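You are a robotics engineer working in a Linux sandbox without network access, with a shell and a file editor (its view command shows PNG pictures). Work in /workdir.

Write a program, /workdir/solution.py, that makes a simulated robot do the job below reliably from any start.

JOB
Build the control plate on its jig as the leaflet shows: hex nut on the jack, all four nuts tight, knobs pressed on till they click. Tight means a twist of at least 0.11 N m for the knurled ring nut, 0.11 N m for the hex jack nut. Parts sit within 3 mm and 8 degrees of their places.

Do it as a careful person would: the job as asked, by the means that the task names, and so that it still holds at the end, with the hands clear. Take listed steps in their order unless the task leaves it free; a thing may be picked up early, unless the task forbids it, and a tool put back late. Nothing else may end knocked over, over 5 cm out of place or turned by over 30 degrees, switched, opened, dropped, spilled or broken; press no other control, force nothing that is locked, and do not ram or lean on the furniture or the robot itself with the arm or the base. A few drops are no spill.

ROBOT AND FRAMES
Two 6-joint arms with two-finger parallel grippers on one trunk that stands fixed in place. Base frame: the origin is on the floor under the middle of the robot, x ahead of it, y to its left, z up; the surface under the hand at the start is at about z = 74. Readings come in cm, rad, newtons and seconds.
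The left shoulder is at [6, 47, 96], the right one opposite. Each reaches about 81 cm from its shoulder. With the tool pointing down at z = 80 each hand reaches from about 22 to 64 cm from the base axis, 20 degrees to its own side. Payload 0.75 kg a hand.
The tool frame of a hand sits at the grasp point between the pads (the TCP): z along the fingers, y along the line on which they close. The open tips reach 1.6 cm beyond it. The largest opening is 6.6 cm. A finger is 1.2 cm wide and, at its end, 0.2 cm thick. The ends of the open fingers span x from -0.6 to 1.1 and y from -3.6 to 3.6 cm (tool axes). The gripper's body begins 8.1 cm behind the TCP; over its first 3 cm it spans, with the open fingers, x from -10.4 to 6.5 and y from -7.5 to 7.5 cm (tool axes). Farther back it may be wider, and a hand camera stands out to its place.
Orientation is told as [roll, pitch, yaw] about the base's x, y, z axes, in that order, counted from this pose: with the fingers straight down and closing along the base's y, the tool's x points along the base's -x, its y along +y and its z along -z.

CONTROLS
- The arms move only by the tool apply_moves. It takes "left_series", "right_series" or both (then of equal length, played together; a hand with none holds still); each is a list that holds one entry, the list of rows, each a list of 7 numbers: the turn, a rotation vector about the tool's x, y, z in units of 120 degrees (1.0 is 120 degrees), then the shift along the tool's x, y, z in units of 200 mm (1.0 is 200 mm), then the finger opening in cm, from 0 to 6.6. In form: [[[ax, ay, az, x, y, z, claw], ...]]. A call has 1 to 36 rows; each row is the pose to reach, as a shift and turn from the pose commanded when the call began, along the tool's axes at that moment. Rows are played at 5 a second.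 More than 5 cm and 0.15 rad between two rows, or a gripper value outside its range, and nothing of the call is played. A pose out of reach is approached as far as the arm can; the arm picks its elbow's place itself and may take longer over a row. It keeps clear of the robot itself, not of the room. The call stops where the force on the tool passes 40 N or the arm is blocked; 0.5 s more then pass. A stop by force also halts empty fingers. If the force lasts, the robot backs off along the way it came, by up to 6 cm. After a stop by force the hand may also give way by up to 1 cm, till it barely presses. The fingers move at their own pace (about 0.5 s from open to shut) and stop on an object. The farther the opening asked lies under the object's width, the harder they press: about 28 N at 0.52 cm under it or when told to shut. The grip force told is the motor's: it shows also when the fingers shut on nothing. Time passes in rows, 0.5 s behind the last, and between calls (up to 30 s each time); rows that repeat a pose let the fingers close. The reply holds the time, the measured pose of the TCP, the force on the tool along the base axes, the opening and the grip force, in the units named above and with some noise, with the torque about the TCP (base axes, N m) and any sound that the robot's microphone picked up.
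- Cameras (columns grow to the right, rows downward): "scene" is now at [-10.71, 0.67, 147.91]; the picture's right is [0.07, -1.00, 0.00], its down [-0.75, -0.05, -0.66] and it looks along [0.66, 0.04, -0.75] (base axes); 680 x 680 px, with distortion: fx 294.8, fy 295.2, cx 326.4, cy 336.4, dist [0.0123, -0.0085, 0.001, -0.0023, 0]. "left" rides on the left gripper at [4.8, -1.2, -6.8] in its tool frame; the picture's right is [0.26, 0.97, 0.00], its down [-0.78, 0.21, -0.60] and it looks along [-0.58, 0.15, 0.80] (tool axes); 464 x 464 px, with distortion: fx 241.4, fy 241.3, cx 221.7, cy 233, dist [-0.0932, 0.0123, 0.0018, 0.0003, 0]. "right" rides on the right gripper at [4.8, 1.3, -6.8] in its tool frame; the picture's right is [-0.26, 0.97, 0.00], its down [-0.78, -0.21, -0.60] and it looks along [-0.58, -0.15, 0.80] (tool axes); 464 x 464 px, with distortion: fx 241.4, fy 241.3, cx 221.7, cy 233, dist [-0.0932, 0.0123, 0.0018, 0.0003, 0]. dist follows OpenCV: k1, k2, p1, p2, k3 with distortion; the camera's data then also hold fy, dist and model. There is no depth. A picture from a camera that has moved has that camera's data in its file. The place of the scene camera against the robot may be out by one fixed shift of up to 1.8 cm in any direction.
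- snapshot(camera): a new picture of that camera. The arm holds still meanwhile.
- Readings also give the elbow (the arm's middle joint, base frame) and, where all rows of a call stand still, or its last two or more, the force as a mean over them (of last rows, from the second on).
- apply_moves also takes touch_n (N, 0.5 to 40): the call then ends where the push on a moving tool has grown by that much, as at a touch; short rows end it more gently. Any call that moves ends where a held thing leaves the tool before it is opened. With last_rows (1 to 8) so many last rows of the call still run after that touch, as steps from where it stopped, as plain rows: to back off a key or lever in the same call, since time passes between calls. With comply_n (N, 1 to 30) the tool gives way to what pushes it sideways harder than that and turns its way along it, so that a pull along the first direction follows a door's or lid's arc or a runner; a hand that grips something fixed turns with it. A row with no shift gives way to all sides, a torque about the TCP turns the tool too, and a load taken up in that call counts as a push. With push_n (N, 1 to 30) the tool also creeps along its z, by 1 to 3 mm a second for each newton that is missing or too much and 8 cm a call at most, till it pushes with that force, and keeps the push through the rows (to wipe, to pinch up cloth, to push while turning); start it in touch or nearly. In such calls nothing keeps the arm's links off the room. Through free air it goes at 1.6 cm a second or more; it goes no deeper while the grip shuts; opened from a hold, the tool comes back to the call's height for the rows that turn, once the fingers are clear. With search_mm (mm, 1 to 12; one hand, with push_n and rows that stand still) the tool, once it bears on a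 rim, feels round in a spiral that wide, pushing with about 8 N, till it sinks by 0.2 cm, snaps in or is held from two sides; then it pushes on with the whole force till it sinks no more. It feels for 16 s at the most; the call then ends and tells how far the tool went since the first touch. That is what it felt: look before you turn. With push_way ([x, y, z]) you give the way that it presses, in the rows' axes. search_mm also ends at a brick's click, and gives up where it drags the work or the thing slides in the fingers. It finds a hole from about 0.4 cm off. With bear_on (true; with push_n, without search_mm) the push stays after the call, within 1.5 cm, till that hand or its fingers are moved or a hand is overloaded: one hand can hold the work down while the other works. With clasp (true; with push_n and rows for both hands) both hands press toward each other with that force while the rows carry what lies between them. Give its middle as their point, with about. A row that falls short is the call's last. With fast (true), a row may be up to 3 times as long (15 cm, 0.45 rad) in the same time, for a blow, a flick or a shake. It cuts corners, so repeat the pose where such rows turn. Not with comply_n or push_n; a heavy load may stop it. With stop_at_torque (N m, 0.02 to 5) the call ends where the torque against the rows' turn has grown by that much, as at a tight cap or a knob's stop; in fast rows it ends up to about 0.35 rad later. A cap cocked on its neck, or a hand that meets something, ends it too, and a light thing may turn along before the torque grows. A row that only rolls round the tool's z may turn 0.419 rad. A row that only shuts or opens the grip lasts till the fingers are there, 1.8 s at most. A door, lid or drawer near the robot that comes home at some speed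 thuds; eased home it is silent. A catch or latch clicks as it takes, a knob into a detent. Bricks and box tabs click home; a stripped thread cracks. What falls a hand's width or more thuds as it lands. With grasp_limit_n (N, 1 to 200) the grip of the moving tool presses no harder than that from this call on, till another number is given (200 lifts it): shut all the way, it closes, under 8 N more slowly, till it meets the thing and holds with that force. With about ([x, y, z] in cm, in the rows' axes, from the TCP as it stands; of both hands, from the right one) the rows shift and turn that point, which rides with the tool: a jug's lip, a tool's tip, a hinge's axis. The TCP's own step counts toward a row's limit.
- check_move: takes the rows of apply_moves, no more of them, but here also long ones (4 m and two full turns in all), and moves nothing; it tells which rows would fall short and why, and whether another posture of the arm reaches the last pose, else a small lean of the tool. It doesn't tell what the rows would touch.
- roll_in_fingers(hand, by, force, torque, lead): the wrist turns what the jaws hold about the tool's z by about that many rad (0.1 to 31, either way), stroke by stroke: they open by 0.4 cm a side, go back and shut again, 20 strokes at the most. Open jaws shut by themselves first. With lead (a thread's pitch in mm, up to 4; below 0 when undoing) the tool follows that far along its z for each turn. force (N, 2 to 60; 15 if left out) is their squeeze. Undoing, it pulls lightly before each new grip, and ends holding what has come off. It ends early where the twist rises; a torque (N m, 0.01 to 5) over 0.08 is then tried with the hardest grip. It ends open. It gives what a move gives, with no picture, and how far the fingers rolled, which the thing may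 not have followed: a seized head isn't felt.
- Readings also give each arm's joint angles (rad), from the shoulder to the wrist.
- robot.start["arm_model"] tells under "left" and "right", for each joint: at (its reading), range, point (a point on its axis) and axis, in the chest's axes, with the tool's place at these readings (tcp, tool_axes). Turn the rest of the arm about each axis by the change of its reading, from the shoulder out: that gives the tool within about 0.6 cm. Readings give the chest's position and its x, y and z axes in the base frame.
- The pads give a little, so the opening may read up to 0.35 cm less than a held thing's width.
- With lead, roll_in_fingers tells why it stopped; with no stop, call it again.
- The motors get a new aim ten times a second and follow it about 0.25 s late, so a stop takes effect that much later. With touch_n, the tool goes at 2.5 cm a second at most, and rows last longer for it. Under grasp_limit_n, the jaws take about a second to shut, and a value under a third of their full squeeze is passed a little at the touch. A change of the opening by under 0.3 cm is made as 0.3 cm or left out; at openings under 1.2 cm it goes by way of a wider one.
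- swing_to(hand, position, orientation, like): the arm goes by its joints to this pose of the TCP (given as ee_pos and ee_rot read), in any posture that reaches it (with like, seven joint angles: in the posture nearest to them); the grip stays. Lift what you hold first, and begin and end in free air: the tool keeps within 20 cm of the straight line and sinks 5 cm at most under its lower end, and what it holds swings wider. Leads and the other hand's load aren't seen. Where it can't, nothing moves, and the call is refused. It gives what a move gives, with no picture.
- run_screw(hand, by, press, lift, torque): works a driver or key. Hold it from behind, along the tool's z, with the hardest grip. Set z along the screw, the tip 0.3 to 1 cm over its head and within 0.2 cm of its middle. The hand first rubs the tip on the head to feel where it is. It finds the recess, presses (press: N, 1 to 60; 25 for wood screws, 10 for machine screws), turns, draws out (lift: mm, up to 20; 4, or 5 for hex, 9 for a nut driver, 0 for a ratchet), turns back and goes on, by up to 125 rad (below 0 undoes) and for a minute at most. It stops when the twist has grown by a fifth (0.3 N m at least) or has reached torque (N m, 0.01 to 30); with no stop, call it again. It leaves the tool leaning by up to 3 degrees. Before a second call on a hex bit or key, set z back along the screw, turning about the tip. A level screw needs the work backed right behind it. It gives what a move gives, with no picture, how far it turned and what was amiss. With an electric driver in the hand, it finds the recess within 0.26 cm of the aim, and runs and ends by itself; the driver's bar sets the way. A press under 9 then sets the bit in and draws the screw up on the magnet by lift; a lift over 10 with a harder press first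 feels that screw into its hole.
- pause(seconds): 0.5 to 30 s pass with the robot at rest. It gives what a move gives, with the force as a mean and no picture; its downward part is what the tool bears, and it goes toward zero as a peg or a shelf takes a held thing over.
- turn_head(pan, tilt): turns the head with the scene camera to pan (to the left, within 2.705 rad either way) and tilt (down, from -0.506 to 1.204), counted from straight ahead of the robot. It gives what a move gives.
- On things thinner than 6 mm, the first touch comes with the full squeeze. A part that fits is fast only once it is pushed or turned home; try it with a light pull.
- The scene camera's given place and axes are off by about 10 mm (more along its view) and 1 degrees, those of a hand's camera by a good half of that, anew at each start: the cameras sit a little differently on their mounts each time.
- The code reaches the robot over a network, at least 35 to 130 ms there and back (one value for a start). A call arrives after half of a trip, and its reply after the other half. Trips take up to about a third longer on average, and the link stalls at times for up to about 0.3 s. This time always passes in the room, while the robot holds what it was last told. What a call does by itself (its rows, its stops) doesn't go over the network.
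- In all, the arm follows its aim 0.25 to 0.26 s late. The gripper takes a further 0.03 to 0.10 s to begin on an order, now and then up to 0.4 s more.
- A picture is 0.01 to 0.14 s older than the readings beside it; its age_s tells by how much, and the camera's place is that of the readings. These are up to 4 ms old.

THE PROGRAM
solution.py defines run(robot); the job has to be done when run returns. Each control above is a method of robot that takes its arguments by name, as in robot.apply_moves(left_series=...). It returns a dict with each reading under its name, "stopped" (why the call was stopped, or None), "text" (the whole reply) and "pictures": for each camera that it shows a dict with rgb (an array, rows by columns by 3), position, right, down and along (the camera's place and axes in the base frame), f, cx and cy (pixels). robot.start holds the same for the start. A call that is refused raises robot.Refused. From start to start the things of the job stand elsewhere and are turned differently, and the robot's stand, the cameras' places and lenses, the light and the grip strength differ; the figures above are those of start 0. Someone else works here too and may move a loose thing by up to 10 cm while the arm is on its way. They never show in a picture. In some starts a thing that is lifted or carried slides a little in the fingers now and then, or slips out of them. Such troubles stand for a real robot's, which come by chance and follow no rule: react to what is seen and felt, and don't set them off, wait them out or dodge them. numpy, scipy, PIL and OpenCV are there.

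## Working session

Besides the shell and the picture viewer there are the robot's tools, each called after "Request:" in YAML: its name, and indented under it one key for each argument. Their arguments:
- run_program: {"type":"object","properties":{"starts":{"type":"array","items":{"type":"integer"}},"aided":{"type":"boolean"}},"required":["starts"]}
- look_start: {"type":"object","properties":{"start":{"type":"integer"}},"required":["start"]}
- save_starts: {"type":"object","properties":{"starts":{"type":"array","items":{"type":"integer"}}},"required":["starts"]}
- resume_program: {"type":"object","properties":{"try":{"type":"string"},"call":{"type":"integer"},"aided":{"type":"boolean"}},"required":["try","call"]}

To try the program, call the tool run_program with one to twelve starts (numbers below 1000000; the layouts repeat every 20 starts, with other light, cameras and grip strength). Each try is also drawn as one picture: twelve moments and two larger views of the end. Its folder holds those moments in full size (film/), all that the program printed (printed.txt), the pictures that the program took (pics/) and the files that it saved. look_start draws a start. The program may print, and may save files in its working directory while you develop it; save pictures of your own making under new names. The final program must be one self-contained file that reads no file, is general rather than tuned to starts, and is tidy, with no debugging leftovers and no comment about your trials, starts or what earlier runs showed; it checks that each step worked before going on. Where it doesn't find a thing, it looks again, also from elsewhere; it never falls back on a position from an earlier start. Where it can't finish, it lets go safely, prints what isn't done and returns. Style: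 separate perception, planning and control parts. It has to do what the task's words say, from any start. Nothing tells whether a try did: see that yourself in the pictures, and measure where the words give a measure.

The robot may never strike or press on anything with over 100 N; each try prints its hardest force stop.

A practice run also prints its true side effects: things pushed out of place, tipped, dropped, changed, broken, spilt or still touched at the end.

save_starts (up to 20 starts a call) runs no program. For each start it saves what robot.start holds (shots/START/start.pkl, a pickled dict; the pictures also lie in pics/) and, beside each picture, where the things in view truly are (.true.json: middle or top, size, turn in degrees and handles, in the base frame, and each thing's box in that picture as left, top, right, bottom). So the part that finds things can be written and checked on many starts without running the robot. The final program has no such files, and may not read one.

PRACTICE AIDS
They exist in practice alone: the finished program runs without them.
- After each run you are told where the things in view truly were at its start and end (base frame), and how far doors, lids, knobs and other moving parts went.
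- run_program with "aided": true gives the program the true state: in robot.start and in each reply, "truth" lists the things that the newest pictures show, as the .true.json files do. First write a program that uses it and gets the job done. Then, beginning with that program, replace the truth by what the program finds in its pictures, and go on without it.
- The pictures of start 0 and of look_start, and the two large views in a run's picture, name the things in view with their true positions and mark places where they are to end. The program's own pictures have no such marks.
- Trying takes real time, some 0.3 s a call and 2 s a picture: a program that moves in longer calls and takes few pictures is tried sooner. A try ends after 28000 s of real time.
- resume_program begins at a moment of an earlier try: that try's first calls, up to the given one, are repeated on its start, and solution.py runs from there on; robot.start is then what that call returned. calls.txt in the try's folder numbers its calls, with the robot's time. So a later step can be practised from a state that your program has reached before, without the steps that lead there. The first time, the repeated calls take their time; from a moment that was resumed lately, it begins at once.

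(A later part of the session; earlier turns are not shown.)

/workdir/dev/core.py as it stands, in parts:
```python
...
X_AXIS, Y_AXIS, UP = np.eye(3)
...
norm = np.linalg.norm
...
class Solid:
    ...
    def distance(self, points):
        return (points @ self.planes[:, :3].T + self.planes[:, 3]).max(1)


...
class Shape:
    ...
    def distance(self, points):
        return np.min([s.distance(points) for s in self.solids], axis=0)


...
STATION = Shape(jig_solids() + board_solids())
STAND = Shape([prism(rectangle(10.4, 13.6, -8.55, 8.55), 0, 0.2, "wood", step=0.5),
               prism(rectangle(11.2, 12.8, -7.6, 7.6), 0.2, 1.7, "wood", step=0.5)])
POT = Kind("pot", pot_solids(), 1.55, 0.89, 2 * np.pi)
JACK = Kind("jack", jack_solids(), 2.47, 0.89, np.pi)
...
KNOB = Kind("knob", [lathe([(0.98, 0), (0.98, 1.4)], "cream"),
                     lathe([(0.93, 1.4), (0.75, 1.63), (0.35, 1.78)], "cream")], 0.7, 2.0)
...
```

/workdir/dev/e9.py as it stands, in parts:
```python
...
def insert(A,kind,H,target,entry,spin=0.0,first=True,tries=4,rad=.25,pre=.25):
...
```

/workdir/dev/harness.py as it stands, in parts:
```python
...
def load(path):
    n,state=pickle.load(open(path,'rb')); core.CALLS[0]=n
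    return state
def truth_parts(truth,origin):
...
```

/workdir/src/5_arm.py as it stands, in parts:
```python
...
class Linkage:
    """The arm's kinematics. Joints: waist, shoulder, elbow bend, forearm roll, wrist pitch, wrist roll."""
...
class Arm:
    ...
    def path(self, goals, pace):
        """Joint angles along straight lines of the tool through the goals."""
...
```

```bash
cd /workdir/dev; cat harness.py last.sh build.sh ../src/0_dev.py; cat e5.py e9.py
```

```text
import pickle, os, time, glob
import numpy as np
import core
from core import *
class Counted:
    """counts calls, keeps truth"""
    def __init__(s,robot): s.r=robot; s.start=robot.start; s.Refused=robot.Refused; s.truth=robot.start.get('truth'); s.last=None
    def __getattr__(s,n):
        if n.startswith('__') or n=='r': raise AttributeError(n)
        f=getattr(s.r,n)
        def g(**k):
            core.CALLS[0]+=1
            r=f(**k)
            if 'truth' in r: s.truth=r['truth']
            s.last=r
            return r
        return g
    def __reduce__(s): return (int,())
def begin(robot):
    core.LOG[0]=open('log.txt','w')
    return Counted(robot)
def save(name,state):
    pickle.dump((core.CALLS[0],state),open(f'ck_{name}.pkl','wb')); note('CHECKPOINT',name); print('ck',name,core.CALLS[0])
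def load(path):
    n,state=pickle.load(open(path,'rb')); core.CALLS[0]=n
    return state
def truth_parts(truth,origin):
    out=[]
    if isinstance(truth,dict): truth=truth['things']
    for t in truth:
        c=np.array(t['centre'])-origin; yaw=deg(t['yaw']+90)
        k={'control pot':POT,'jack socket':JACK,'bare control plate':PLATE,'brass washer':WASHER,'knurled ring nut':RING_NUT,'hex jack nut':HEX_NUT,'cream dome knob':KNOB}.get(t['name'])
        if k is None: continue
        c[2]-=k.height/2
        if k is POT: c[:2]+=0.65*np.array([np.cos(yaw),np.sin(yaw)])
        if k in (POT,JACK,KNOB) and c[2]<0.3: c[2]=0
        out.append((k,upright(c,yaw)))
    return out
def overlay(view,items,scale=2,centre=None,half=None):
    im=cv2.resize(view.rgb[...,::-1],None,fx=scale,fy=scale,interpolation=cv2.INTER_CUBIC)
    for shape,T,col in items:
        idx=view.visible(shape,T)
        if len(idx)==0: continue
        for p in view.pixels(carry(T,shape.points[idx])):
            cv2.circle(im,tuple(np.round(((p+.5)*scale-.5)*16).astype(int)),12,col,-1,cv2.LINE_AA,4)
    if centre is not None:
        c=(view.pixels(np.array(centre,float))*scale).astype(int); h=int(half*scale)
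        im=cv2.copyMakeBorder(im,h,h,h,h,0); c=np.clip(c,0,464*scale); im=im[c[1]:c[1]+2*h,c[0]:c[0]+2*h]
    return im
#!/bin/bash
# usage: last.sh [cols] [scale] [grep -v pattern]
cd /workdir; R=$(ls -d runs/* | tail -1); echo $R; grep -Ev "${3:-station}" $R/log.txt | cut -c1-220; ls $R/o*.png >/dev/null 2>&1 && python3 dev/mont.py v/m.png ${1:-5} ${2:-0.72} $R/o*.png
#!/bin/bash
cd /workdir; cat src/[0-9]*.py > dev/core.py
def note(*a):
    import numpy as np
    def f(x):
        if isinstance(x,np.ndarray): return np.array2string(x,precision=3,suppress_small=True,max_line_width=250)
        if isinstance(x,(float,np.floating)): return f'{x:.3f}'
        return str(x)
    line=' '.join([f'[{CALLS[0]}]']+[f(x) for x in a])
    if LOG[0] is None: print(line)
    else: LOG[0].write(line+'\n'); LOG[0].flush()
CALLS=[0]; LOG=[None]
from harness import *
def aim(tip,yaw=0,lean=0,tilt=0):
    R=turn(UP*yaw)@turn(X_AXIS*tilt)@turn(Y_AXIS*lean)@FINGERS_DOWN
    return pose(np.array(tip,float)-R@TIP,R)
def run(robot):
    robot=begin(robot)
    origin=np.array([t['centre'] for t in robot.truth if 'plate' in t['name']][0])-[12,0,0]; origin[2]=74
    arms={s:Arm(robot,s) for s in('left','right')}
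    for s,A in arms.items(): A.cal.base=pose(-origin)
    L,A=arms['left'],arms['right']
    L.move(aim(np.array([26,34,100])-origin,deg(-30)))
    for w in(6.6,3.5,1.5):
        A.grip(w); v=A.snapshot(); note('fingers',sight_fingers(A,v),A.cal.mount[:3,3]); 
    A.grip(5)
    for tip,yaw,lean in [((0,-4,14),0,-10),((0,-4,9),60,-10),((0,-6,8),120,0),((0,-6,8),-60,0),((2,0,7),0,-25),((4,-14,7),30,10),((0,4,7),45,-10),((0,-4,7),45,0)]:
        A.move(aim(tip,deg(yaw),deg(lean))); v=A.snapshot(); sight_fingers(A,v); sight_station(A,v)
    note('zeros',np.degrees(A.cal.zeros))
    save('cal',(arms,origin))
    rng=np.random.default_rng(0)
    for k in range(8):
        tip=np.array([rng.uniform(-8,-5),rng.uniform(-10,6),5]); yaw=rng.uniform(-.5,1.5)
        G=aim(tip,yaw)
        A.move(shifted(G,UP*2)); 
        note('--- far',(carry(A.tool,TIP)-tip-UP*2)*10,A.lag*1e3)
        for i in range(6):
            A.move(G,pace=0.6); note('miss mm',(carry(A.tool,TIP)-tip)*10,'dq',(A.q-A.cal.joints(G))*1e3,'ord',(A.q-A.order)*1e3)
        for i in range(1,4):
            A.move(shifted(G,-UP*.3*i),pace=0.3); note('down mm',(carry(A.tool,TIP)-tip+UP*.3*i)*10,'dq',(A.q-A.cal.joints(shifted(G,-UP*.3*i)))*1e3,'ord',(A.q-A.order)*1e3)
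    # press the bench with shut fingers
    G=aim((6,-2,1),deg(60)); A.move(shifted(G,UP*5),claw=0); A.move(G); A.settle(G)
    q0=None
    for i in range(1,26):
        g=shifted(G,-UP*(.25*i if i<8 else 2+(i-8)*.5)); q=A.cal.joints(g)
        if q0 is None: A.follow([q]); q0=q; o0=A.order.copy()
        else:
            st=A.play([o0+q-q0]*3)
            if st: note('STOP',st,A.reply['text']); break
        note('press',carry(g,TIP)[2],carry(A.tool,TIP),'F',A.force,'M',A.moment,'ord',(A.q-A.order)*1e3)
        if A.force[2]>30: break
    v=A.snapshot(); sight_station(A,v)
    A.move(shifted(G,UP*6))
from harness import *
from e5 import aim
N=[0]
def show(v,items,centre,tag):
    N[0]+=1; im=overlay(v,items,3,centre,70); cv2.putText(im,f'{core.CALLS[0]} {tag}',(4,16),0,.55,(0,255,255),2); cv2.imwrite(f'o{N[0]:03d}.png',im)
def spread(xy,z,tilt,yaw): return np.diag(np.square([xy,xy,z,tilt,tilt,yaw]))
def fitp(v,kind,T,S,others=(),wide=False):
    st=swing_onto(v,kind.shape,T,14) if wide else None
    f=fit_shape(v,kind.shape,T,S,carry(T,kind.shape.middle*[0,0,1]),others,WIDE,st)
    return f
def pick(A,kind,T,yaw,lean=0,squeeze=200,z=None):
    h=kind.grip_height if z is None else z
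    G=aim(T[:3,3]+UP*h,yaw,lean); now=carry(A.tool,TIP)
    A.move(shifted(A.tool,UP*max(0,7-now[2])),shifted(G,UP*(7-h-T[2,3])),shifted(G,UP*(kind.height-h+1.2)),claw=kind.grip_width+1.6)
    v=A.snapshot(); sight_fingers(A,v); sight_station(A,v)
    f=fitp(v,kind,T,spread(.3,.01,.002,.1),wide=True); note('seen',f.score,untwist(f.T@inverse(T),T[:3,3])); T=f.T
    G=aim(T[:3,3]+UP*h,yaw,lean)
    A.move(shifted(G,UP*.6),pace=.8); A.glide(G,sideways=.1); note('at',(carry(A.tool,TIP)-carry(G,TIP))*10)
    A.grip(0,squeeze); note('grip',A.opening,A.reply[A.side+'_grasp_force'])
    v=A.snapshot(); sight_station(A,v,[(kind.shape,T)])
    f=fitp(v,kind,T,spread(.1,.02,.01,.05)); note('held',f.score,untwist(f.T@inverse(T),T[:3,3])); show(v,[(kind.shape,f.T,(0,255,0))],T[:3,3]+UP*h,'held')
    return inverse(v.tool)@f.T
def inhand(A,kind,H,tag,others=()):
    v=A.snapshot(); T=v.tool@H; sight_station(A,v,[(kind.shape,T),*others]); T=v.tool@H
    f=fitp(v,kind,T,spread(.05,.03,.02,.02)); note('inhand',f.score,untwist(f.T@inverse(T),T[:3,3]),'at',f.T[:3,3],np.degrees(tilt_of(f.T)),np.degrees(yaw_of(f.T)))
    if tag: show(v,[(kind.shape,f.T,(0,255,0)),(STATION,np.eye(4),(255,255,0))],T[:3,3]+UP*kind.grip_height,tag)
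    return inverse(v.tool)@f.T
def insert(A,kind,H,target,entry,spin=0.0,first=True,tries=4,rad=.25,pre=.25):
    G=target@inverse(H); p=H[:3,3]; rise=entry-target[2,3]
    pos=lambda: ((A.tool@H)[:3,3]-target[:3,3])*10
    if first:
        up=UP*max(0,6.5-(A.tool@H)[2,3])
        A.move(shifted(A.tool,up),shifted(G,UP*(6.5-target[2,3])),shifted(G,UP*(rise+.7)))
    for t in range(tries):
        if t or not first: A.move(shifted(A.tool,UP*((rise+1.2)-pos()[2]/10)),shifted(G,UP*(rise+.6)),pace=.6)
        H=inhand(A,kind,H,None); G=target@inverse(H); p=H[:3,3]
        A.glide(shifted(G,UP*(rise+.1)),p,sideways=.06,height=.08); a=pos()
        A.nudge(-UP*max(pos()[2]/10-rise+.05,.05),p); b=pos()
        A.wiggle(rad,pre,spin); note('try',t,a,b,pos(),A.force)
        if pos()[2]/10<rise-.15: break
    else: inhand(A,kind,H,'fail'); return H,False
    for i in range(3):
        if pos()[2]<1.2: break
        if i==0: A.nudge(-UP*(pos()[2]/10),p)
        else: A.wiggle(.08,.15,.05,1)
        note('home',pos(),A.force)
    return H,True
def release(A,kind,T):
    A.grip(A.opening+1.2); A.move(shifted(A.tool,UP*3),pace=.8)
    v=A.snapshot(); sight_station(A,v,[(kind.shape,T)]); f=fitp(v,kind,T,spread(.05,.2,.05,.05),[(STATION,np.eye(4))]); note('final',f.score,untwist(f.T@inverse(T),T[:3,3]))
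    show(v,[(kind.shape,f.T,(0,255,0))],T[:3,3]+UP,'final')
def run(robot):
    robot=begin(robot)
    arms,origin=load('/workdir/runs/015_start15/ck_pot2.pkl')
    for a in arms.values(): a.robot=robot
    A=arms['right']
    import json
    P=truth_parts(json.load(open('/workdir/shots/15/pics/000_scene.true.json')),origin)
    # bring the jack over with the left arm
    L=arms['left']; T=[T for k,T in P if k is JACK][0]
    A.move(shifted(A.tool,UP*5),aim(np.array([26,-34,95])-origin,deg(30)))
    L.grip(5)
    for w in(3.5,5):
        L.grip(w); v=L.snapshot(); sight_fingers(L,v)
    for tip,yaw,lean in [((-6,12,12),-60,-15),((-8,10,9),-100,-10),((-8,10,8),-20,-10),((-8,10,8),-140,0),((-6,8,8),-60,-25)]:
        L.move(aim(tip,deg(yaw),deg(lean))); v=L.snapshot(); sight_fingers(L,v); sight_station(L,v)
    H=pick(L,JACK,T,deg(-50)); S=upright((-11,4,0),yaw_of(T)); G=S@inverse(H)
    L.move(shifted(L.tool,UP*4),shifted(G,UP*4),shifted(G,UP*.6)); L.glide(G); note('put',(L.tool@H)[:3,3]); release(L,JACK,S)
    L.move(shifted(L.tool,UP*6),aim(np.array([26,34,100])-origin,deg(-30)))
    H=pick(A,JACK,S,.8+wrap(yaw_of(S),np.pi)/2)
    target=upright((0,POST_Y[3],JACK_FLOOR),yaw_of(S)-wrap(yaw_of(S),np.pi))
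    save('held',(arms,origin,H,target))
    for k in range(10):
        H,ok=insert(A,JACK,H,target,LOW_BLOCK_TOP,.04,k==0); note('OK',ok)
    inhand(A,JACK,H,'home'); release(A,JACK,target)
    save('jack',(arms,origin))
```

```bash
cd /workdir/dev; cat e11.py e12.py e15.py e16.py; cat ../solution.py
```

```text
from harness import *
from e9 import *
def recal(A):
    fresh=Calibration(A.linkage,A.cal.base,A.cal.mount); A.cal.spread=A.cal.spread+fresh.spread*.003
    A.move(shifted(A.tool,UP*5),claw=5)
    for tip,yaw,lean in [((0,-4,10),60,-10),((0,-6,9),120,0),((0,-6,9),-60,0),((2,0,9),0,-25),((4,-14,8),30,10),((0,-4,9),45,0)]:
        A.move(aim(tip,deg(yaw),deg(lean))); v=A.snapshot(); sight_fingers(A,v); sight_station(A,v,placed)
placed=[(POT.shape,pose((0,y,POT_FLOOR))) for y in POST_Y[:3]]+[(JACK.shape,pose((0,POST_Y[3],JACK_FLOOR)))]
def run(robot):
    robot=begin(robot)
    arms,origin=load('/workdir/runs/016_start15/ck_jack.pkl')
    for a in arms.values(): a.robot=robot
    A=arms['right']; recal(A)
    for k in range(4):
        A.move(aim((-2,POST_Y[k]-1,5.2),deg(20),deg(-30))); v=A.snapshot(); sight_station(A,v,placed); sh,T=placed[k]
        f=fit_shape(v,sh,T,spread(.04,.15,.01,.05),T[:3,3],[(STATION,np.eye(4))],WIDE); note('post',k,f.score,f.T[:3,3]); show(v,[(sh,f.T,(0,255,0))],T[:3,3]+UP*1.5,'post')
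    A.move(shifted(A.tool,UP*4))
    save('recal',(arms,origin))
    T=pose(PLATE_STAND); yaw=deg(90); lean=0
    for lean in deg(np.arange(0,-50,-2.)):
        if min(A.slack(aim(p,yaw,lean)) for p in [(12,0,1.5),(12,0,7),(0,0,7),(0,0,3)])>.03: break
    note('lean',np.degrees(lean))
    H=pick(A,PLATE,T,yaw,lean,z=-.25)
    target=pose((0,0,PLATE_SEAT)); G=target@inverse(H); p=H[:3,3]
    pos=lambda: ((A.tool@H)[:3,3]-target[:3,3])*10
    A.move(shifted(A.tool,UP*5.5),shifted(G,UP*4),shifted(G,UP*2.7))
    def look(tag):
        v=A.snapshot(); T=v.tool@H; sight_station(A,v,[(PLATE.shape,T),*placed]); T=v.tool@H
        f=fitp(v,PLATE,T,spread(.1,.05,.02,.02),placed); note('inhand',f.score,untwist(f.T@inverse(T),T[:3,3]),'at',f.T[:3,3],turn_vector(f.T[:3,:3]))
        N[0]+=1; cv2.imwrite(f'o{N[0]:03d}.png',overlay(v,[(PLATE.shape,f.T,(0,255,0))],1)); return inverse(v.tool)@f.T
    H=look('hover'); G=target@inverse(H); p=H[:3,3]
    A.move(shifted(G,UP*2.5),pace=.5); A.glide(shifted(G,UP*2.05),p); note('above',pos())
    for z in (1.6,1.2,.9,.6,.3,0):
        A.move(shifted(G,UP*z),pace=.25) if z>1 else A.nudge(np.r_[0,0,z-pos()[2]/10],p)
        note('down',z,pos(),A.force)
        if pos()[2]/10>z+.15: A.wiggle(.15,.2,.015,2); note('wiggle',pos(),A.force)
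    look('home')
    A.grip(4.8); A.move(shifted(A.tool,UP*3.5),pace=.8)
    v=A.snapshot(); sight_station(A,v,[(PLATE.shape,target),*placed]); f=fitp(v,PLATE,target,spread(.05,.2,.03,.02),placed); note('final',f.score,untwist(f.T@inverse(target),target[:3,3]))
    N[0]+=1; cv2.imwrite(f'o{N[0]:03d}.png',overlay(v,[(PLATE.shape,f.T,(0,255,0))],1))
    save('plate',(arms,origin))
from harness import *
from e9 import *
from e11 import placed
def look(A,kind,T,S,tag,others,half=True):
    v=A.snapshot(); sight_station(A,v,[(kind.shape,T),*others]); f=fitp(v,kind,T,S,others); note(tag,f.score,f.T[:3,3],turn_vector(f.T[:3,:3]))
    show(v,[(kind.shape,f.T,(0,255,0))],T[:3,3],tag); return f.T
def thread_on(A,kind,H,y,others,stop):
    target=upright((0,y,3.28),yaw_of(A.tool@H)); G=target@inverse(H); p=H[:3,3]
    pos=lambda: ((A.tool@H)[:3,3]-[0,y,0])*10
    top=4.98 if y>-5 else 3.9
    A.move(shifted(A.tool,UP*4.5),shifted(G,UP*3),shifted(G,UP*(top-3.28+.7)))
    T=look(A,kind,A.tool@H,spread(.06,.02,.02,.02),'hover',others); H=inverse(A.tool)@T; G=target@inverse(H); p=H[:3,3]
    A.glide(shifted(G,UP*(top-3.28+.1)),p); note('above',pos())
    if y>-5:
        A.move(shifted(G,UP*1.2),pace=.25); note('shaft',pos(),A.force)
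        A.glide(shifted(G,UP*.7),p); note('bush',pos(),A.force)
    A.nudge(-UP*(pos()[2]/10-stop),p); note('down',pos(),A.force)
    A.wiggle(.15,.2,0,2); note('wiggle',pos(),A.force)
    look(A,kind,A.tool@H,spread(.1,.03,.05,.02),'down',others)
    return H
def run(robot):
    robot=begin(robot)
    arms,origin=load('/workdir/runs/017_start15/ck_plate.pkl')
    for a in arms.values(): a.robot=robot
    A=arms['right']; others=placed+[(PLATE.shape,pose((-.03,-.08,PLATE_SEAT)))]
    for k in range(4):
        T=pose((PEG_X[k],WASHER_PEG_Y,PEG_TOP)); H=pick(A,WASHER,T,deg(45),z=-.08)
        H=thread_on(A,WASHER,H,POST_Y[k],others,3.5)
        A.grip(2.6); A.move(shifted(A.tool,UP*2.5),pace=.8)
        T=look(A,WASHER,pose((0,POST_Y[k],3.28)),spread(.06,.15,.05,.02),'final',others); others.append((WASHER.shape,T))
    save('washers',(arms,origin,others))
    T=pose((PEG_X[0],NUT_PEG_Y,PEG_TOP)); H=pick(A,RING_NUT,T,deg(45),z=.0)
    H=thread_on(A,RING_NUT,H,POST_Y[2],others,3.7)
    save('nut',(arms,origin,others,H))
    r=robot.roll_in_fingers(hand='right',by=6.3,lead=1.0,torque=.15); note(r['text'])
    A.take(r); A.order=A.q.copy(); look(A,RING_NUT,A.tool@H,spread(.1,.1,.05,.02),'roll',others)
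    r=robot.roll_in_fingers(hand='right',by=25,lead=1.0,torque=.15); note(r['text'])
    A.take(r); A.order=A.q.copy(); look(A,RING_NUT,A.tool@H,spread(.1,.1,.05,.02),'roll',others)
from harness import *
from e9 import *
from e12 import look
from e13 import spin,sounds
def run(robot):
    t0=time.time()
    robot=begin(robot)
    arms,origin,others,H,z=load('/workdir/runs/020_start15/ck_s6.pkl')
    for a in arms.values(): a.robot=robot
    A=arms['right']; axis=np.array([0.04,POST_Y[2]+.05,0]); n=0
    for s in range(2):
        while A.q[5]<2.45 and n<22:
            w=(A.q-A.order)[5]*1e3
            st=spin(A,(A.tool@H)[:3,3],-.3 if w>-18 and n==0 else -.04); n+=(n>0 or w<=-18)
            note(round(A.q[5],3),A.moment[2],(A.q-A.order)[5]*1e3,carry(A.tool,TIP)[2],A.force,A.opening,st,sounds(A))
        A.grip(2.5)
        T=look(A,RING_NUT,pose(axis+UP*z),spread(.04,.15,.02,.02),'nut',others); z=T[2,3]; axis=T[:3,3]*[1,1,0]
        if n>=22: break
        yaw=yaw_of(A.tool@pose(R=FINGERS_DOWN))+A.q[5]+2.6
        G=aim(axis+UP*(max(z,3.43)+.13),yaw)@pose((.15,0,0))
        A.move(shifted(A.tool,UP*.4),shifted(G,UP*.5)); A.glide(G); A.grip(0); note('regrip',carry(A.tool,TIP),A.opening)
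        H=inverse(A.tool)@pose(axis+UP*z)
    note('real',time.time()-t0)
from harness import *
from e9 import *
from e12 import look,thread_on
def sounds(A): return [l for l in A.reply['text'].split('\n') if not l.startswith(('left_','right_','left j','right j','chest','head','time','stops so'))]
def spin(A,axis,angle,step=.12,claw=None,**o):
    T0=A.tool; q0=A.q; n=int(abs(angle)/step)+1
    O=[]
    for k in range(1,n+1):
        d=A.cal.joints(twist(np.r_[0,0,0,0,0,angle*k/n],axis)@T0)-q0; d[5]=wrap(d[5]+angle*k/n)-angle*k/n; O.append(A.order+d)
    return A.play(O+O[-1:],claw,**o)
def run(robot):
    t0=time.time()
    robot=begin(robot)
    arms,origin,others,H=load('/workdir/runs/018_start15/ck_nut.pkl')
    for a in arms.values(): a.robot=robot
    A=arms['right']; A.relax(); A.grip(2.8); A.move(shifted(A.tool,UP*3))
    import json
    P=truth_parts(json.load(open('/workdir/shots/15/pics/000_scene.true.json')),origin)
    T=[T for k,T in P if k is KNOB][0]
    H=pick(A,KNOB,T,deg(50),z=.35); y=POST_Y[1]
    target=upright((0,y,4.98),yaw_of(A.tool@H)); G=target@inverse(H); p=H[:3,3]
    pos=lambda: ((A.tool@H)[:3,3]-[0,y,0])*10
    A.move(shifted(A.tool,UP*6.5),shifted(G,UP*1.5),shifted(G,UP*.7))
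    T=look(A,KNOB,A.tool@H,spread(.06,.02,.02,.02),'hover',others); H=inverse(A.tool)@T; G=target@inverse(H); p=H[:3,3]
    A.glide(shifted(G,UP*.1),p); note('above',pos())
    A.nudge(-UP*.15,p); note('down',pos(),A.force)
    A.wiggle(.2,.25,0,2); note('wiggle',pos(),A.force,sounds(A))
    look(A,KNOB,A.tool@H,spread(.1,.03,.05,.02),'down',others)
    for i in range(4):
        st=A.play([A.order+A.bearing(.25)]*2); note('press',pos(),A.force,(A.q-A.order)*1e3,st,sounds(A))
        if st or sounds(A) or A.force[2]>34: break
    look(A,KNOB,A.tool@H,spread(.1,.2,.05,.02),'pressed',others)
    z=pos()[2]/10
    A.relax(); A.grip(3.2); A.move(shifted(A.tool,UP*2.5))
    look(A,KNOB,pose((0,y,z)),spread(.05,.3,.02,.02),'final',others); note('real',time.time()-t0,A.reply['time_s'])
    G=aim((0,y,z+1.78+.1),deg(50)); A.move(shifted(G,UP*.8),claw=0); A.glide(G)
    for i in range(12):
        st=A.play([A.order+A.bearing(.3)]*2); note('top',carry(A.tool,TIP),A.force,(A.q-A.order)*1e3,st,sounds(A),[k for k in A.reply if 'left' not in k and 'right' not in k][7:])
        if st or A.force[2]>32: break
    A.relax(); A.move(shifted(A.tool,UP*1.5),claw=3.2); look(A,KNOB,pose((0,y,z)),spread(.05,.3,.02,.02),'final',others)
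    save('knob',(arms,origin,others))
    T=upright((PEG_X[3],NUT_PEG_Y,PEG_TOP),deg(90)); H=pick(A,HEX_NUT,T,deg(150),z=.05); y=POST_Y[3]
    H=thread_on(A,HEX_NUT,H,y,others,3.75); z=3.8; axis=np.array([0,y,0]); n=0
    for s in range(9):
        if z>3.55:
            st=spin(A,(A.tool@H)[:3,3],-(2.62-A.q[5]),.4,fast=True); note('fast',A.moment[2],carry(A.tool,TIP),A.force,st,sounds(A))
        else:
            while A.q[5]<2.5 and n<12:
                st=spin(A,(A.tool@H)[:3,3],-.5 if n==0 else -.15); n+=(n>0 or A.moment[2]>.14)
                note(round(A.q[5],3),A.moment[2],(A.q-A.order)[5]*1e3,carry(A.tool,TIP)[2],A.force,A.opening,st,sounds(A))
        T=A.tool@H; A.grip(2.5)
        T=look(A,HEX_NUT,upright(axis+UP*z,yaw_of(T)),spread(.04,.15,.02,.2),'nut',others); z=T[2,3]; axis=T[:3,3]*[1,1,0]
        if n>=12: break
        yaw=yaw_of(A.tool@pose(R=FINGERS_DOWN))+A.q[5]+2.4; yaw-=wrap(yaw-yaw_of(T),np.pi/3)
        G=aim(axis+UP*(max(z,3.43)+.13),yaw)@pose((.1,0,0))
        A.follow([A.cal.joints(shifted(A.tool,UP*.4))]); A.follow([A.cal.joints(shifted(G,UP*.5))],fast=True); A.glide(G,sideways=.1); A.grip(0); note('regrip',carry(A.tool,TIP),A.opening,'real',time.time()-t0,A.reply['time_s'])
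        H=inverse(A.tool)@T
import sys; sys.path.insert(0,'/workdir/dev')
from e16 import run
```

View /workdir/start0/pics/000_scene.png

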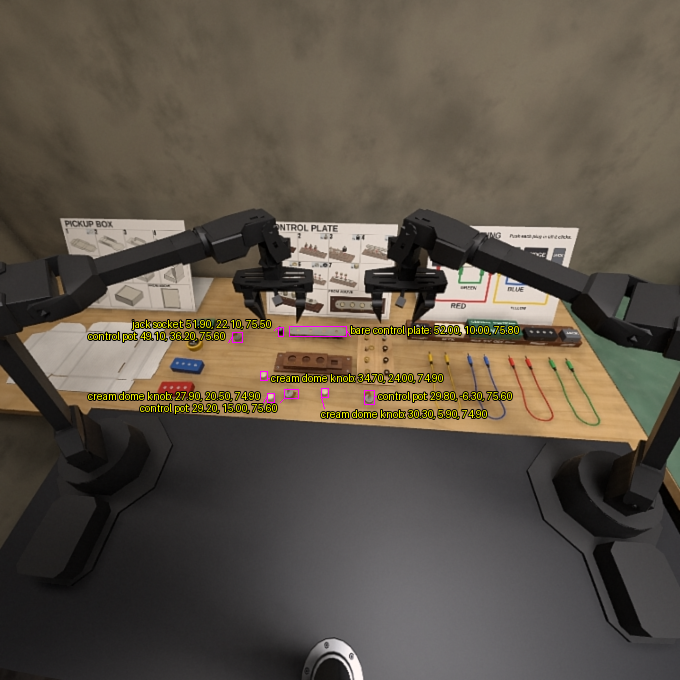

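```bash
cd /workdir; cat > dev/t11.py <<'E'
import json,sys,pickle
sys.path.insert(0,'/workdir/dev')
from harness import *
for s in range(20):
    th={}
    for cam in('scene','left','right'):
        for t in json.load(open(f'shots/{s}/pics/000_{cam}.true.json'))['things']: th[(t['name'],tuple(np.round(t['centre'],1)))]=t
    th=list(th.values())
    o=np.array([t['centre'] for t in th if t['name']=='bare control plate'][0])-[12,0,0]; o[2]=74
    P=truth_parts(th,o); L=[(k,T) for k,T in P if k in(POT,JACK,KNOB)]
    d=min(norm(a[1][:2,3]-b[1][:2,3]) for i,a in enumerate(L) for b in L[:i])
    ds=min(min(STATION.distance(T[None,:3,3]+UP*.1)[0],STAND.distance(T[None,:3,3]+UP*.1)[0]) for k,T in L)
    print(s,o[:2],'n',len(P),'min',round(d,1),'st',round(ds,1),' '.join(f'{k.name[0]}({T[0,3]:.0f},{T[1,3]:.0f})' for k,T in L))
    if s in(0,4):
        for t in th: print('   ',t['name'],np.round(np.array(t['centre'])-o,1),t.get('size'),t.get('yaw'),t.get('tilt'))
st=pickle.load(open('shots/0/start.pkl','rb')); print(st['arm_model']['right']['range']); print(Linkage(st['arm_model']['right'],np.array(st['chest position'])).lowest)
E
python3 dev/t11.py; cat dev/data.py dev/mont.py; nproc; free -g
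```

```text
0 [40. 10.] n 16 min 5.1 st 2.5 p(-11,6) p(-11,-16) p(9,26) j(12,12) k(-12,10) k(-5,14) k(-10,-4)
    control pot [-10.8   5.    1.6] [2.4, 3.7, 3.2] -15.0 0
    control pot [-10.2 -16.3   1.6] [2.4, 3.7, 3.2] 106.0 0
    control pot [ 9.1 26.2  1.6] [2.4, 3.7, 3.2] 136.0 0
    jack socket [11.9 12.1  1.5] [1.9, 1.6, 3.1] 4.0 0
    bare control plate [12.   0.   1.8] [18.8, 3.6, 0.2] -90.0 0
    brass washer [ -2.7 -16.    1.7] [1.8, 1.8, 0.2] 95.0 0
    brass washer [  1.8 -15.9   1.7] [1.8, 1.8, 0.2] 90.0 0
    brass washer [  7.1 -17.5   0.6] [1.8, 1.8, 0.2] 99.0 0
    brass washer [ 10.6 -15.9   1.7] [1.8, 1.8, 0.2] 90.0 0
    knurled ring nut [ -2.6 -21.5   1.8] [1.7, 1.7, 0.4] 90.0 0
    knurled ring nut [  1.8 -21.5   1.8] [1.7, 1.7, 0.4] 90.0 0
    knurled ring nut [  6.2 -21.5   1.8] [1.7, 1.7, 0.4] 90.0 0
    hex jack nut [ 10.6 -21.5   1.8] [1.5, 1.7, 0.4] 90.0 0
    cream dome knob [-12.1  10.5   0.9] [2.0, 2.0, 1.8] 30.0 0
    cream dome knob [-5.3 14.   0.9] [2.0, 2.0, 1.8] 161.0 0
    cream dome knob [-9.7 -4.1  0.9] [2.0, 2.0, 1.8] 87.0 0
1 [45. -5.] n 16 min 6.6 st 3.6 p(-8,4) p(-10,-11) p(10,14) j(-11,19) k(-11,26) k(17,-9) k(5,18)
2 [50. -5.] n 14 min 6.2 st 4.2 p(-2,27) p(-11,10) p(-2,20) j(-8,26) k(-15,17) k(11,13) k(9,22)
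3 [45.  0.] n 16 min 8.2 st 3.3 p(12,23) p(12,13) p(1,27) j(7,-7) k(15,31) k(-8,13) k(7,2)
4 [ 50. -10.] n 16 min 4.1 st 4.7 p(-13,-1) p(15,23) p(1,17) j(-4,16) k(6,20) k(3,30) k(14,19)
    control pot [-12.5  -1.    1.6] [2.4, 3.7, 3.2] 40.0 0
    control pot [14.1 22.8  1.6] [2.4, 3.7, 3.2] -87.0 0
    control pot [ 0.7 17.7  1.6] [2.4, 3.7, 3.2] -147.0 0
    jack socket [-4.1 16.2  1.5] [1.9, 1.6, 3.1] 2.0 0
    bare control plate [12.   0.   1.8] [18.8, 3.6, 0.2] -90.0 0
    brass washer [ -2.6 -15.9   1.7] [1.8, 1.8, 0.2] 90.0 0
    brass washer [  1.8 -15.9   1.7] [1.8, 1.8, 0.2] 90.0 0
    brass washer [  6.2 -15.9   1.7] [1.8, 1.8, 0.2] 90.0 0
    brass washer [ 10.6 -15.9   1.7] [1.8, 1.8, 0.2] 90.0 0
    knurled ring nut [ -2.6 -21.5   1.8] [1.7, 1.7, 0.4] 90.0 0
    knurled ring nut [  1.8 -21.5   1.8] [1.7, 1.7, 0.4] 90.0 0
    knurled ring nut [  6.2 -21.5   1.8] [1.7, 1.7, 0.4] 90.0 0
    hex jack nut [ 10.6 -21.5   1.8] [1.5, 1.7, 0.4] 90.0 0
    cream dome knob [ 5.6 20.5  0.9] [2.0, 2.0, 1.8] 35.0 0
    cream dome knob [ 2.6 30.4  0.9] [2.0, 2.0, 1.8] -172.0 0
    cream dome knob [13.5 18.9  0.9] [2.0, 2.0, 1.8] -92.0 0
5 [ 40. -10.] n 16 min 5.3 st 1.6 p(4,21) p(5,-2) p(8,13) j(7,-7) k(4,29) k(-8,3) k(7,4)
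6 [45. 10.] n 16 min 5.2 st 4.8 p(-13,14) p(-11,1) p(-11,24) j(-16,3) k(6,19) k(10,31) k(-8,8)
7 [40.  5.] n 16 min 8.9 st 1.6 p(6,24) p(-14,-2) p(-5,14) j(14,-11) k(5,16) k(5,-8) k(-14,26)
8 [45.  0.] n 16 min 8.7 st 3.2 p(-2,20) p(7,25) p(-13,1) j(7,-10) k(-12,10) k(-9,25) k(7,14)
9 [45.  5.] n 16 min 8.7 st 3.4 p(-12,-9) p(-15,8) p(3,30) j(17,1) k(-8,15) k(-7,-2) k(8,21)
10 [45. 10.] n 16 min 5.3 st 2.6 p(-13,-18) p(-4,19) p(-13,7) j(-7,-1) k(6,8) k(6,16) k(9,20)
11 [ 40. -10.] n 16 min 5.4 st 1.7 p(-9,19) p(-7,3) p(-13,2) j(16,-14) k(10,22) k(-15,21) k(-12,26)
12 [40.  0.] n 16 min 6.0 st 6.8 p(-10,-2) p(-14,-7) p(12,23) j(0,19) k(-9,24) k(5,23) k(-11,6)
13 [40.  5.] n 16 min 6.1 st 2.6 p(-11,-11) p(5,30) p(-6,17) j(-13,1) k(6,-0) k(-13,15) k(-7,3)
14 [40.  0.] n 16 min 5.6 st 4.1 p(-8,-5) p(17,31) p(-10,7) j(4,22) k(17,16) k(-5,17) k(3,27)
15 [ 40. -10.] n 16 min 5.0 st 2.9 p(-7,15) p(-11,-4) p(-6,3) j(-6,30) k(-9,10) k(-0,20) k(-15,16)
16 [40. 10.] n 16 min 7.4 st 2.1 p(-13,12) p(4,24) p(5,-2) j(17,4) k(-5,27) k(-6,14) k(1,16)
17 [45.  5.] n 16 min 5.4 st 4.8 p(-11,-4) p(-3,16) p(-13,9) j(-8,21) k(-11,15) k(-2,21) k(8,24)
18 [45. -5.] n 16 min 5.5 st 2.6 p(-14,2) p(-5,22) p(-7,-10) j(6,12) k(9,19) k(-0,16) k(-10,20)
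19 [45. -5.] n 16 min 6.5 st 3.1 p(7,25) p(-14,2) p(-7,24) j(-2,18) k(5,18) k(-16,13) k(7,-5)
[[-3.05433, 3.05433], [-1.81514, 1.22173], [0.0, 0.0], [0.03491, 3.10669], [-3.05433, 3.05433], [-1.8326, 2.19911], [-3.05433, 3.05433]]
-0.1531644166712337
import sys,pickle,time,json; sys.path.insert(0,'/workdir/dev')
from geo import *
from mont import mont
np.set_printoptions(precision=2,suppress=True,linewidth=200)
def load(starts=(0,3,5,12)):
    poses=pickle.load(open('/workdir/dev/poses.pkl','rb')); V=[]
    for s in starts:
        D=pickle.load(open(f'/workdir/runs/006_start{s}/log.pkl','rb')); O=pose(D['P']-[12,0,0])
        th=json.load(open(f'/workdir/shots/{s}/pics/000_scene.true.json'))['things']
        for k,e in enumerate(D['log']):
            v=View(e['pic']); v.T,v.q=poses[s,k]; v.s=s; v.k=k; v.O=O; v.e=e; v.things=th; v.start=D['start']; v.side=e['side']; V.append(v)
    return V
def crop(v,X,half=2.2,size=300):
    # upright virtual view aimed at X
    eye=v.T[:3,3]; d=X-eye; d/=np.linalg.norm(d); r=np.cross(d,[0,0,1]); r/=np.linalg.norm(r); dn=np.cross(d,r)
    g=np.linspace(-half,half,size); P=X+g[None,:,None]*r+g[:,None,None]*dn
    return cv2.remap(v.rgb[...,::-1],v.px(P).astype(np.float32),None,cv2.INTER_CUBIC)
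import sys, cv2, numpy as np
def mont(ims, cols):
    h=max(i.shape[0] for i in ims); w=max(i.shape[1] for i in ims)
    rows=(len(ims)+cols-1)//cols
    o=np.zeros((rows*h,cols*w,3),np.uint8)
    for k,i in enumerate(ims):
        o[k//cols*h:k//cols*h+i.shape[0],k%cols*w:k%cols*w+i.shape[1]]=i
    return o
if __name__=='__main__':
    out=sys.argv[1]; cols=int(sys.argv[2]); sc=float(sys.argv[3])
    ims=[]
    for f in sys.argv[4:]:
        i=cv2.imread(f); i=cv2.resize(i,None,fx=sc,fy=sc,interpolation=cv2.INTER_CUBIC if sc>1 else cv2.INTER_AREA)
        cv2.putText(i,f.split('/')[-1][:-4],(4,14),0,0.5,(0,255,255),1)
        ims.append(i)
    cv2.imwrite(out,mont(ims,cols))
2
               total        used        free      shared  buff/cache   available
Mem:               3           0           3           0           0           3
Swap:              0           0           0
```

```bash
cd /workdir; python3 dev/mont.py v/m.png 4 0.9 shots/{2,6,11,14}/pics/000_left.png shots/{2,6,11,14}/pics/000_right.png; python3 - <<'E'
import pickle,numpy as np
for s in range(20):
    st=pickle.load(open(f'/workdir/shots/{s}/start.pkl','rb'))
    print(s,np.round(st['left_ee_pos'],0),np.round(st['right_ee_pos'],0),np.round(st['left_ee_rot'],2),st['head pan, tilt'] if 'head pan, tilt' in st else '',np.round(st['chest position'],1),round(st['pictures']['scene']['f']),round(st['pictures']['left']['f']))
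E
```

```text
0 [ 32.  14. 102.] [ 34. -10. 102.] [0.01 0.01 0.  ] [0.066, 0.848] [-0. -0. 96.] 295 241
1 [ 28.   9. 108.] [ 31. -18. 106.] [0.01 0.01 0.  ] [-0.059, 0.942] [ 0.  0. 96.] 326 241
2 [ 34.  11. 105.] [ 26. -12. 107.] [0.01 0.01 0.  ] [-0.183, 0.714] [ 0. -0. 96.] 327 241
3 [ 35.   8. 103.] [ 38. -26. 107.] [ 0.01  0.01 -0.  ] [-0.065, 0.761] [ 0. -0. 96.] 303 241
4 [35.  2. 96.] [ 35. -23. 103.] [ 0.01  0.01 -0.  ] [0.143, 1.035] [-0.  0. 96.] 287 241
5 [35.  3. 96.] [ 39. -29. 103.] [0.01 0.01 0.  ] [-0.178, 0.908] [-0. -0. 96.] 294 241
6 [ 32.  15. 102.] [ 27. -10. 108.] [0.01 0.01 0.  ] [0.058, 0.911] [ 0.  0. 96.] 316 241
7 [ 33.  12. 101.] [ 34. -11. 103.] [0.01 0.01 0.  ] [0.318, 1.122] [ 0. -0. 96.] 314 241
8 [ 34.  11. 102.] [ 38. -23. 101.] [0.01 0.01 0.  ] [0.009, 0.953] [-0.  0. 96.] 330 241
9 [40. 12. 96.] [ 40. -22. 101.] [0.01 0.01 0.  ] [-0.014, 0.902] [-0. -0. 96.] 334 241
10 [33. 14. 99.] [ 34. -10.  98.] [0.01 0.01 0.  ] [0.304, 1.011] [-0.  0. 96.] 307 241
11 [35.  1. 96.] [ 34. -29. 104.] [ 0.01  0.01 -0.  ] [-0.07, 0.965] [ 0.  0. 96.] 322 241
12 [ 28.   9. 108.] [ 39. -23. 101.] [0.01 0.   0.  ] [-0.03, 1.002] [-0.  0. 96.] 323 241
13 [35.  7. 99.] [ 36. -21. 104.] [0.01 0.01 0.  ] [0.26, 1.124] [ 0. -0. 96.] 314 241
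14 [ 34.  11. 101.] [ 39. -24. 100.] [0.01 0.01 0.  ] [-0.01, 0.913] [-0. -0. 96.] 355 241
15 [ 34.   8. 100.] [ 34. -33.  98.] [0.01 0.01 0.  ] [0.073, 1.082] [-0.  0. 96.] 313 241
16 [ 32.  15. 105.] [ 33. -12. 102.] [0.01 0.01 0.  ] [0.312, 0.787] [-0.  0. 96.] 295 241
17 [ 36.  21. 100.] [ 33. -13. 102.] [0.01 0.01 0.  ] [0.061, 1.119] [ 0. -0. 96.] 305 241
18 [ 28.   9. 106.] [ 31. -18. 109.] [0.01 0.   0.  ] [-0.199, 0.902] [ 0.  0. 96.] 363 241
19 [ 34.  10. 103.] [ 35. -23.  99.] [0.01 0.01 0.  ] [0.056, 0.902] [-0.  0. 96.] 320 241
```

View /workdir/v/m.png

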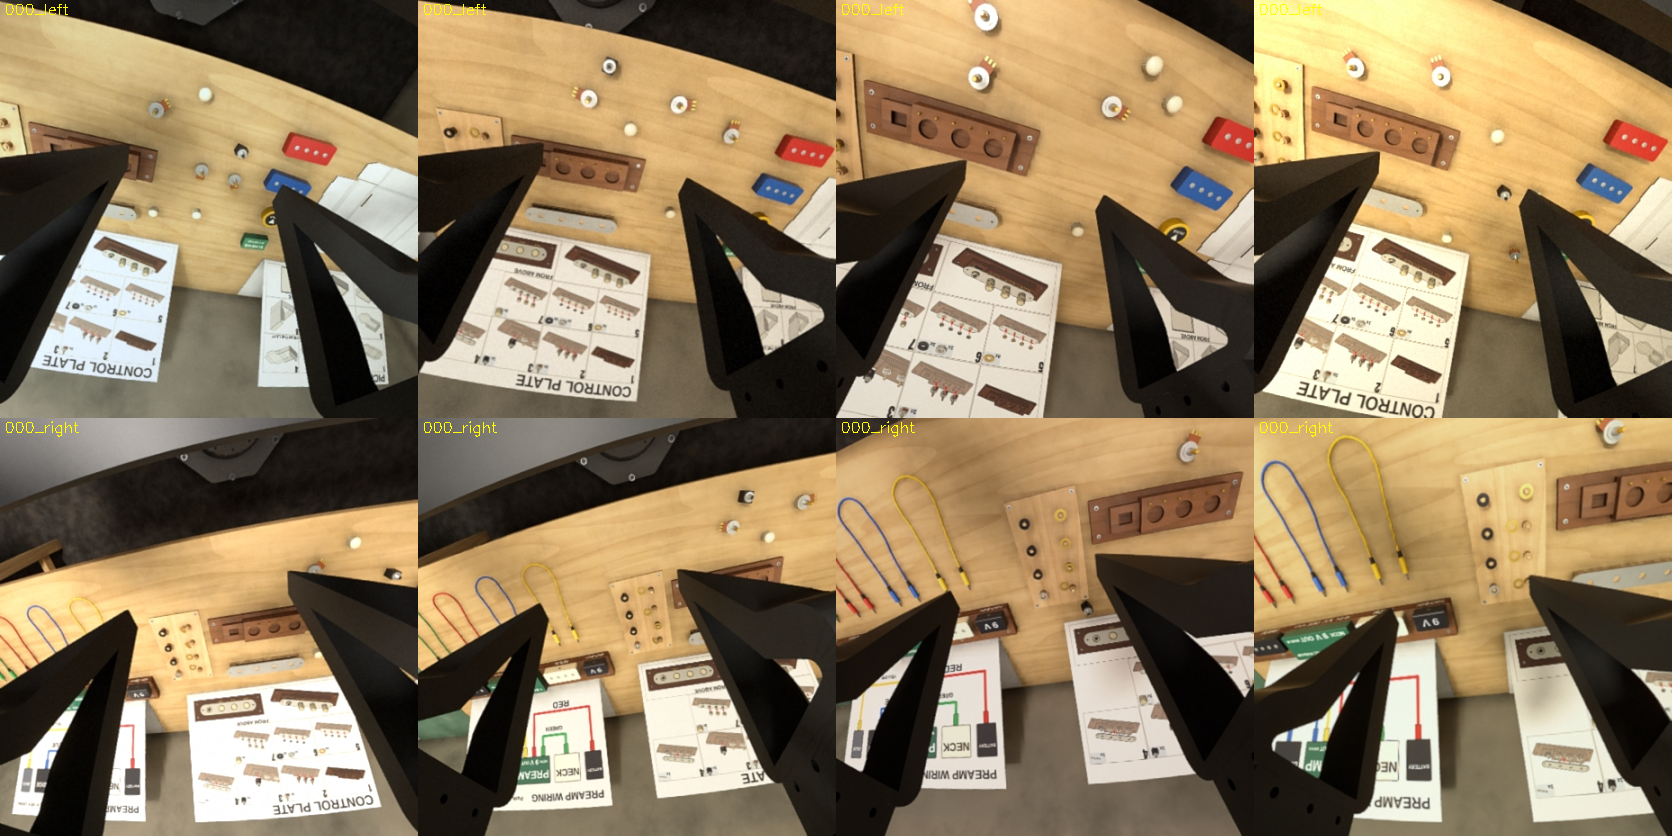

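```bash
cd /workdir; cat > dev/t11.py <<'E'
import json,sys,pickle
sys.path.insert(0,'/workdir/dev')
from harness import *
for s in range(20):
    th={}
    for cam in('scene','left','right'):
        for t in json.load(open(f'shots/{s}/pics/000_{cam}.true.json'))['things']: th[(t['name'],tuple(np.round(t['centre'],1)))]=t
    th=list(th.values())
    o=np.array([t['centre'] for t in th if t['name']=='bare control plate'][0])-[12,0,0]; o[2]=74
    print(s,o[:2],' | '.join(f"{np.round(np.array(t['centre'])-o,1)} {t['tilt']}" for t in th if 'washer' in t['name'] and (t['centre'][2]<75.6 or t['tilt'])), [ (t['name'],np.round(np.array(t['centre'])-o,1),t['tilt']) for t in th if 'nut' in t['name'] and (t['centre'][2]<75.6 or t['tilt'])])
E
python3 dev/t11.py; sed -n 1,60p runs/023_start15/calls.txt | cut -c1-200 | tail -5; ls runs/023_start15; cat runs/023_start15/printed.txt | tail -20 | cut -c1-250
```

```text
0 [40. 10.] [  7.1 -17.5   0.6] 0 []
1 [45. -5.] [ -1.9 -17.4   0.6] 0 | [ 11.  -17.7   0.6] 0 []
2 [50. -5.] [ -2.2 -17.1   1.1] 40 | [  6.3 -17.6   0.6] 0 []
3 [45.  0.] [  2.  -17.8   0.6] 0 | [  6.5 -18.1   0.6] 0 []
4 [ 50. -10.]  []
5 [ 40. -10.]  []
6 [45. 10.] [ -2.8 -17.8   0.6] 0 | [  2.6 -17.5   0.6] 0 | [ 10.6 -17.1   1.2] 43 []
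7 [40.  5.] [ -2.9 -17.7   0.6] 0 | [  6.3 -17.9   0.6] 0 | [ 10.8 -17.8   0.6] 0 []
8 [45.  0.] [  9.9 -17.5   0.6] 0 []
9 [45.  5.] [  2.4 -17.5   0.6] 0 | [ 10.5 -17.9   0.6] 0 []
10 [45. 10.] [ 10.9 -17.4   0.6] 0 []
11 [ 40. -10.] [ 10.2 -17.3   0.6] 0 []
12 [40.  0.] [  6.1 -17.6   0.6] 0 | [ 10.7 -18.2   0.6] 0 []
13 [40.  5.] [ -3.1 -17.3   0.6] 0 | [  2.1 -17.6   0.6] 0 []
14 [40.  0.] [  1.7 -17.8   0.6] 0 | [  6.2 -17.8   0.6] 0 | [ 10.9 -17.4   0.6] 0 []
15 [ 40. -10.]  []
16 [40. 10.] [ -2.9 -17.5   0.6] 0 | [  1.3 -17.4   0.6] 0 | [  6.9 -17.4   0.6] 0 | [ 10.8 -17.5   0.6] 0 []
17 [45.  5.] [  6.4 -17.6   0.6] 0 | [ 11.  -17.1   1.1] 40 []
18 [45. -5.] [ -1.8 -17.3   0.6] 0 | [ 11.1 -17.3   0.6] 0 []
19 [45. -5.] [ -2.4 -17.6   0.6] 0 | [ 10.3 -17.6   0.6] 0 []
56 81.6 s apply_moves
57 82.6 s apply_moves
58 82.7 s snapshot
59 86.5 s apply_moves
60 86.6 s snapshot
calls.txt
ck_knob.pkl
film
film.png
log.txt
o001.png
o002.png
o003.png
o004.png
o005.png
o006.png
o007.png
o008.png
o009.png
o010.png
pics
printed.txt
solution.py
Traceback (most recent call last):
  File "/workdir/dev/e16.py", line 56, in run
    A.follow([A.cal.joints(shifted(A.tool,UP*.4))]); A.follow([A.cal.joints(shifted(G,UP*.5))],fast=True); A.glide(G,sideways=.1); A.grip(0); note('regrip',carry(A.tool,TIP),A.opening,'real',time.time()-t0,A.reply['time_s'])
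                                                     ~~~~~~~~^^^^^^^^^^^^^^^^^^^^^^^^^^^^^^^^^^^^^^^^^^^^
  File "/workdir/dev/core.py", line 664, in follow
    stopped = self.play(orders + orders[-1:] * hold, claw, **options)
  File "/workdir/dev/core.py", line 624, in play
    reply = self.robot.apply_moves(**{self.side + "_series": [rows]}, **options)
  File "/workdir/dev/harness.py", line 13, in g
    r=f(**k)
Refused: row 1 steps farther than a row can; nothing moved
```

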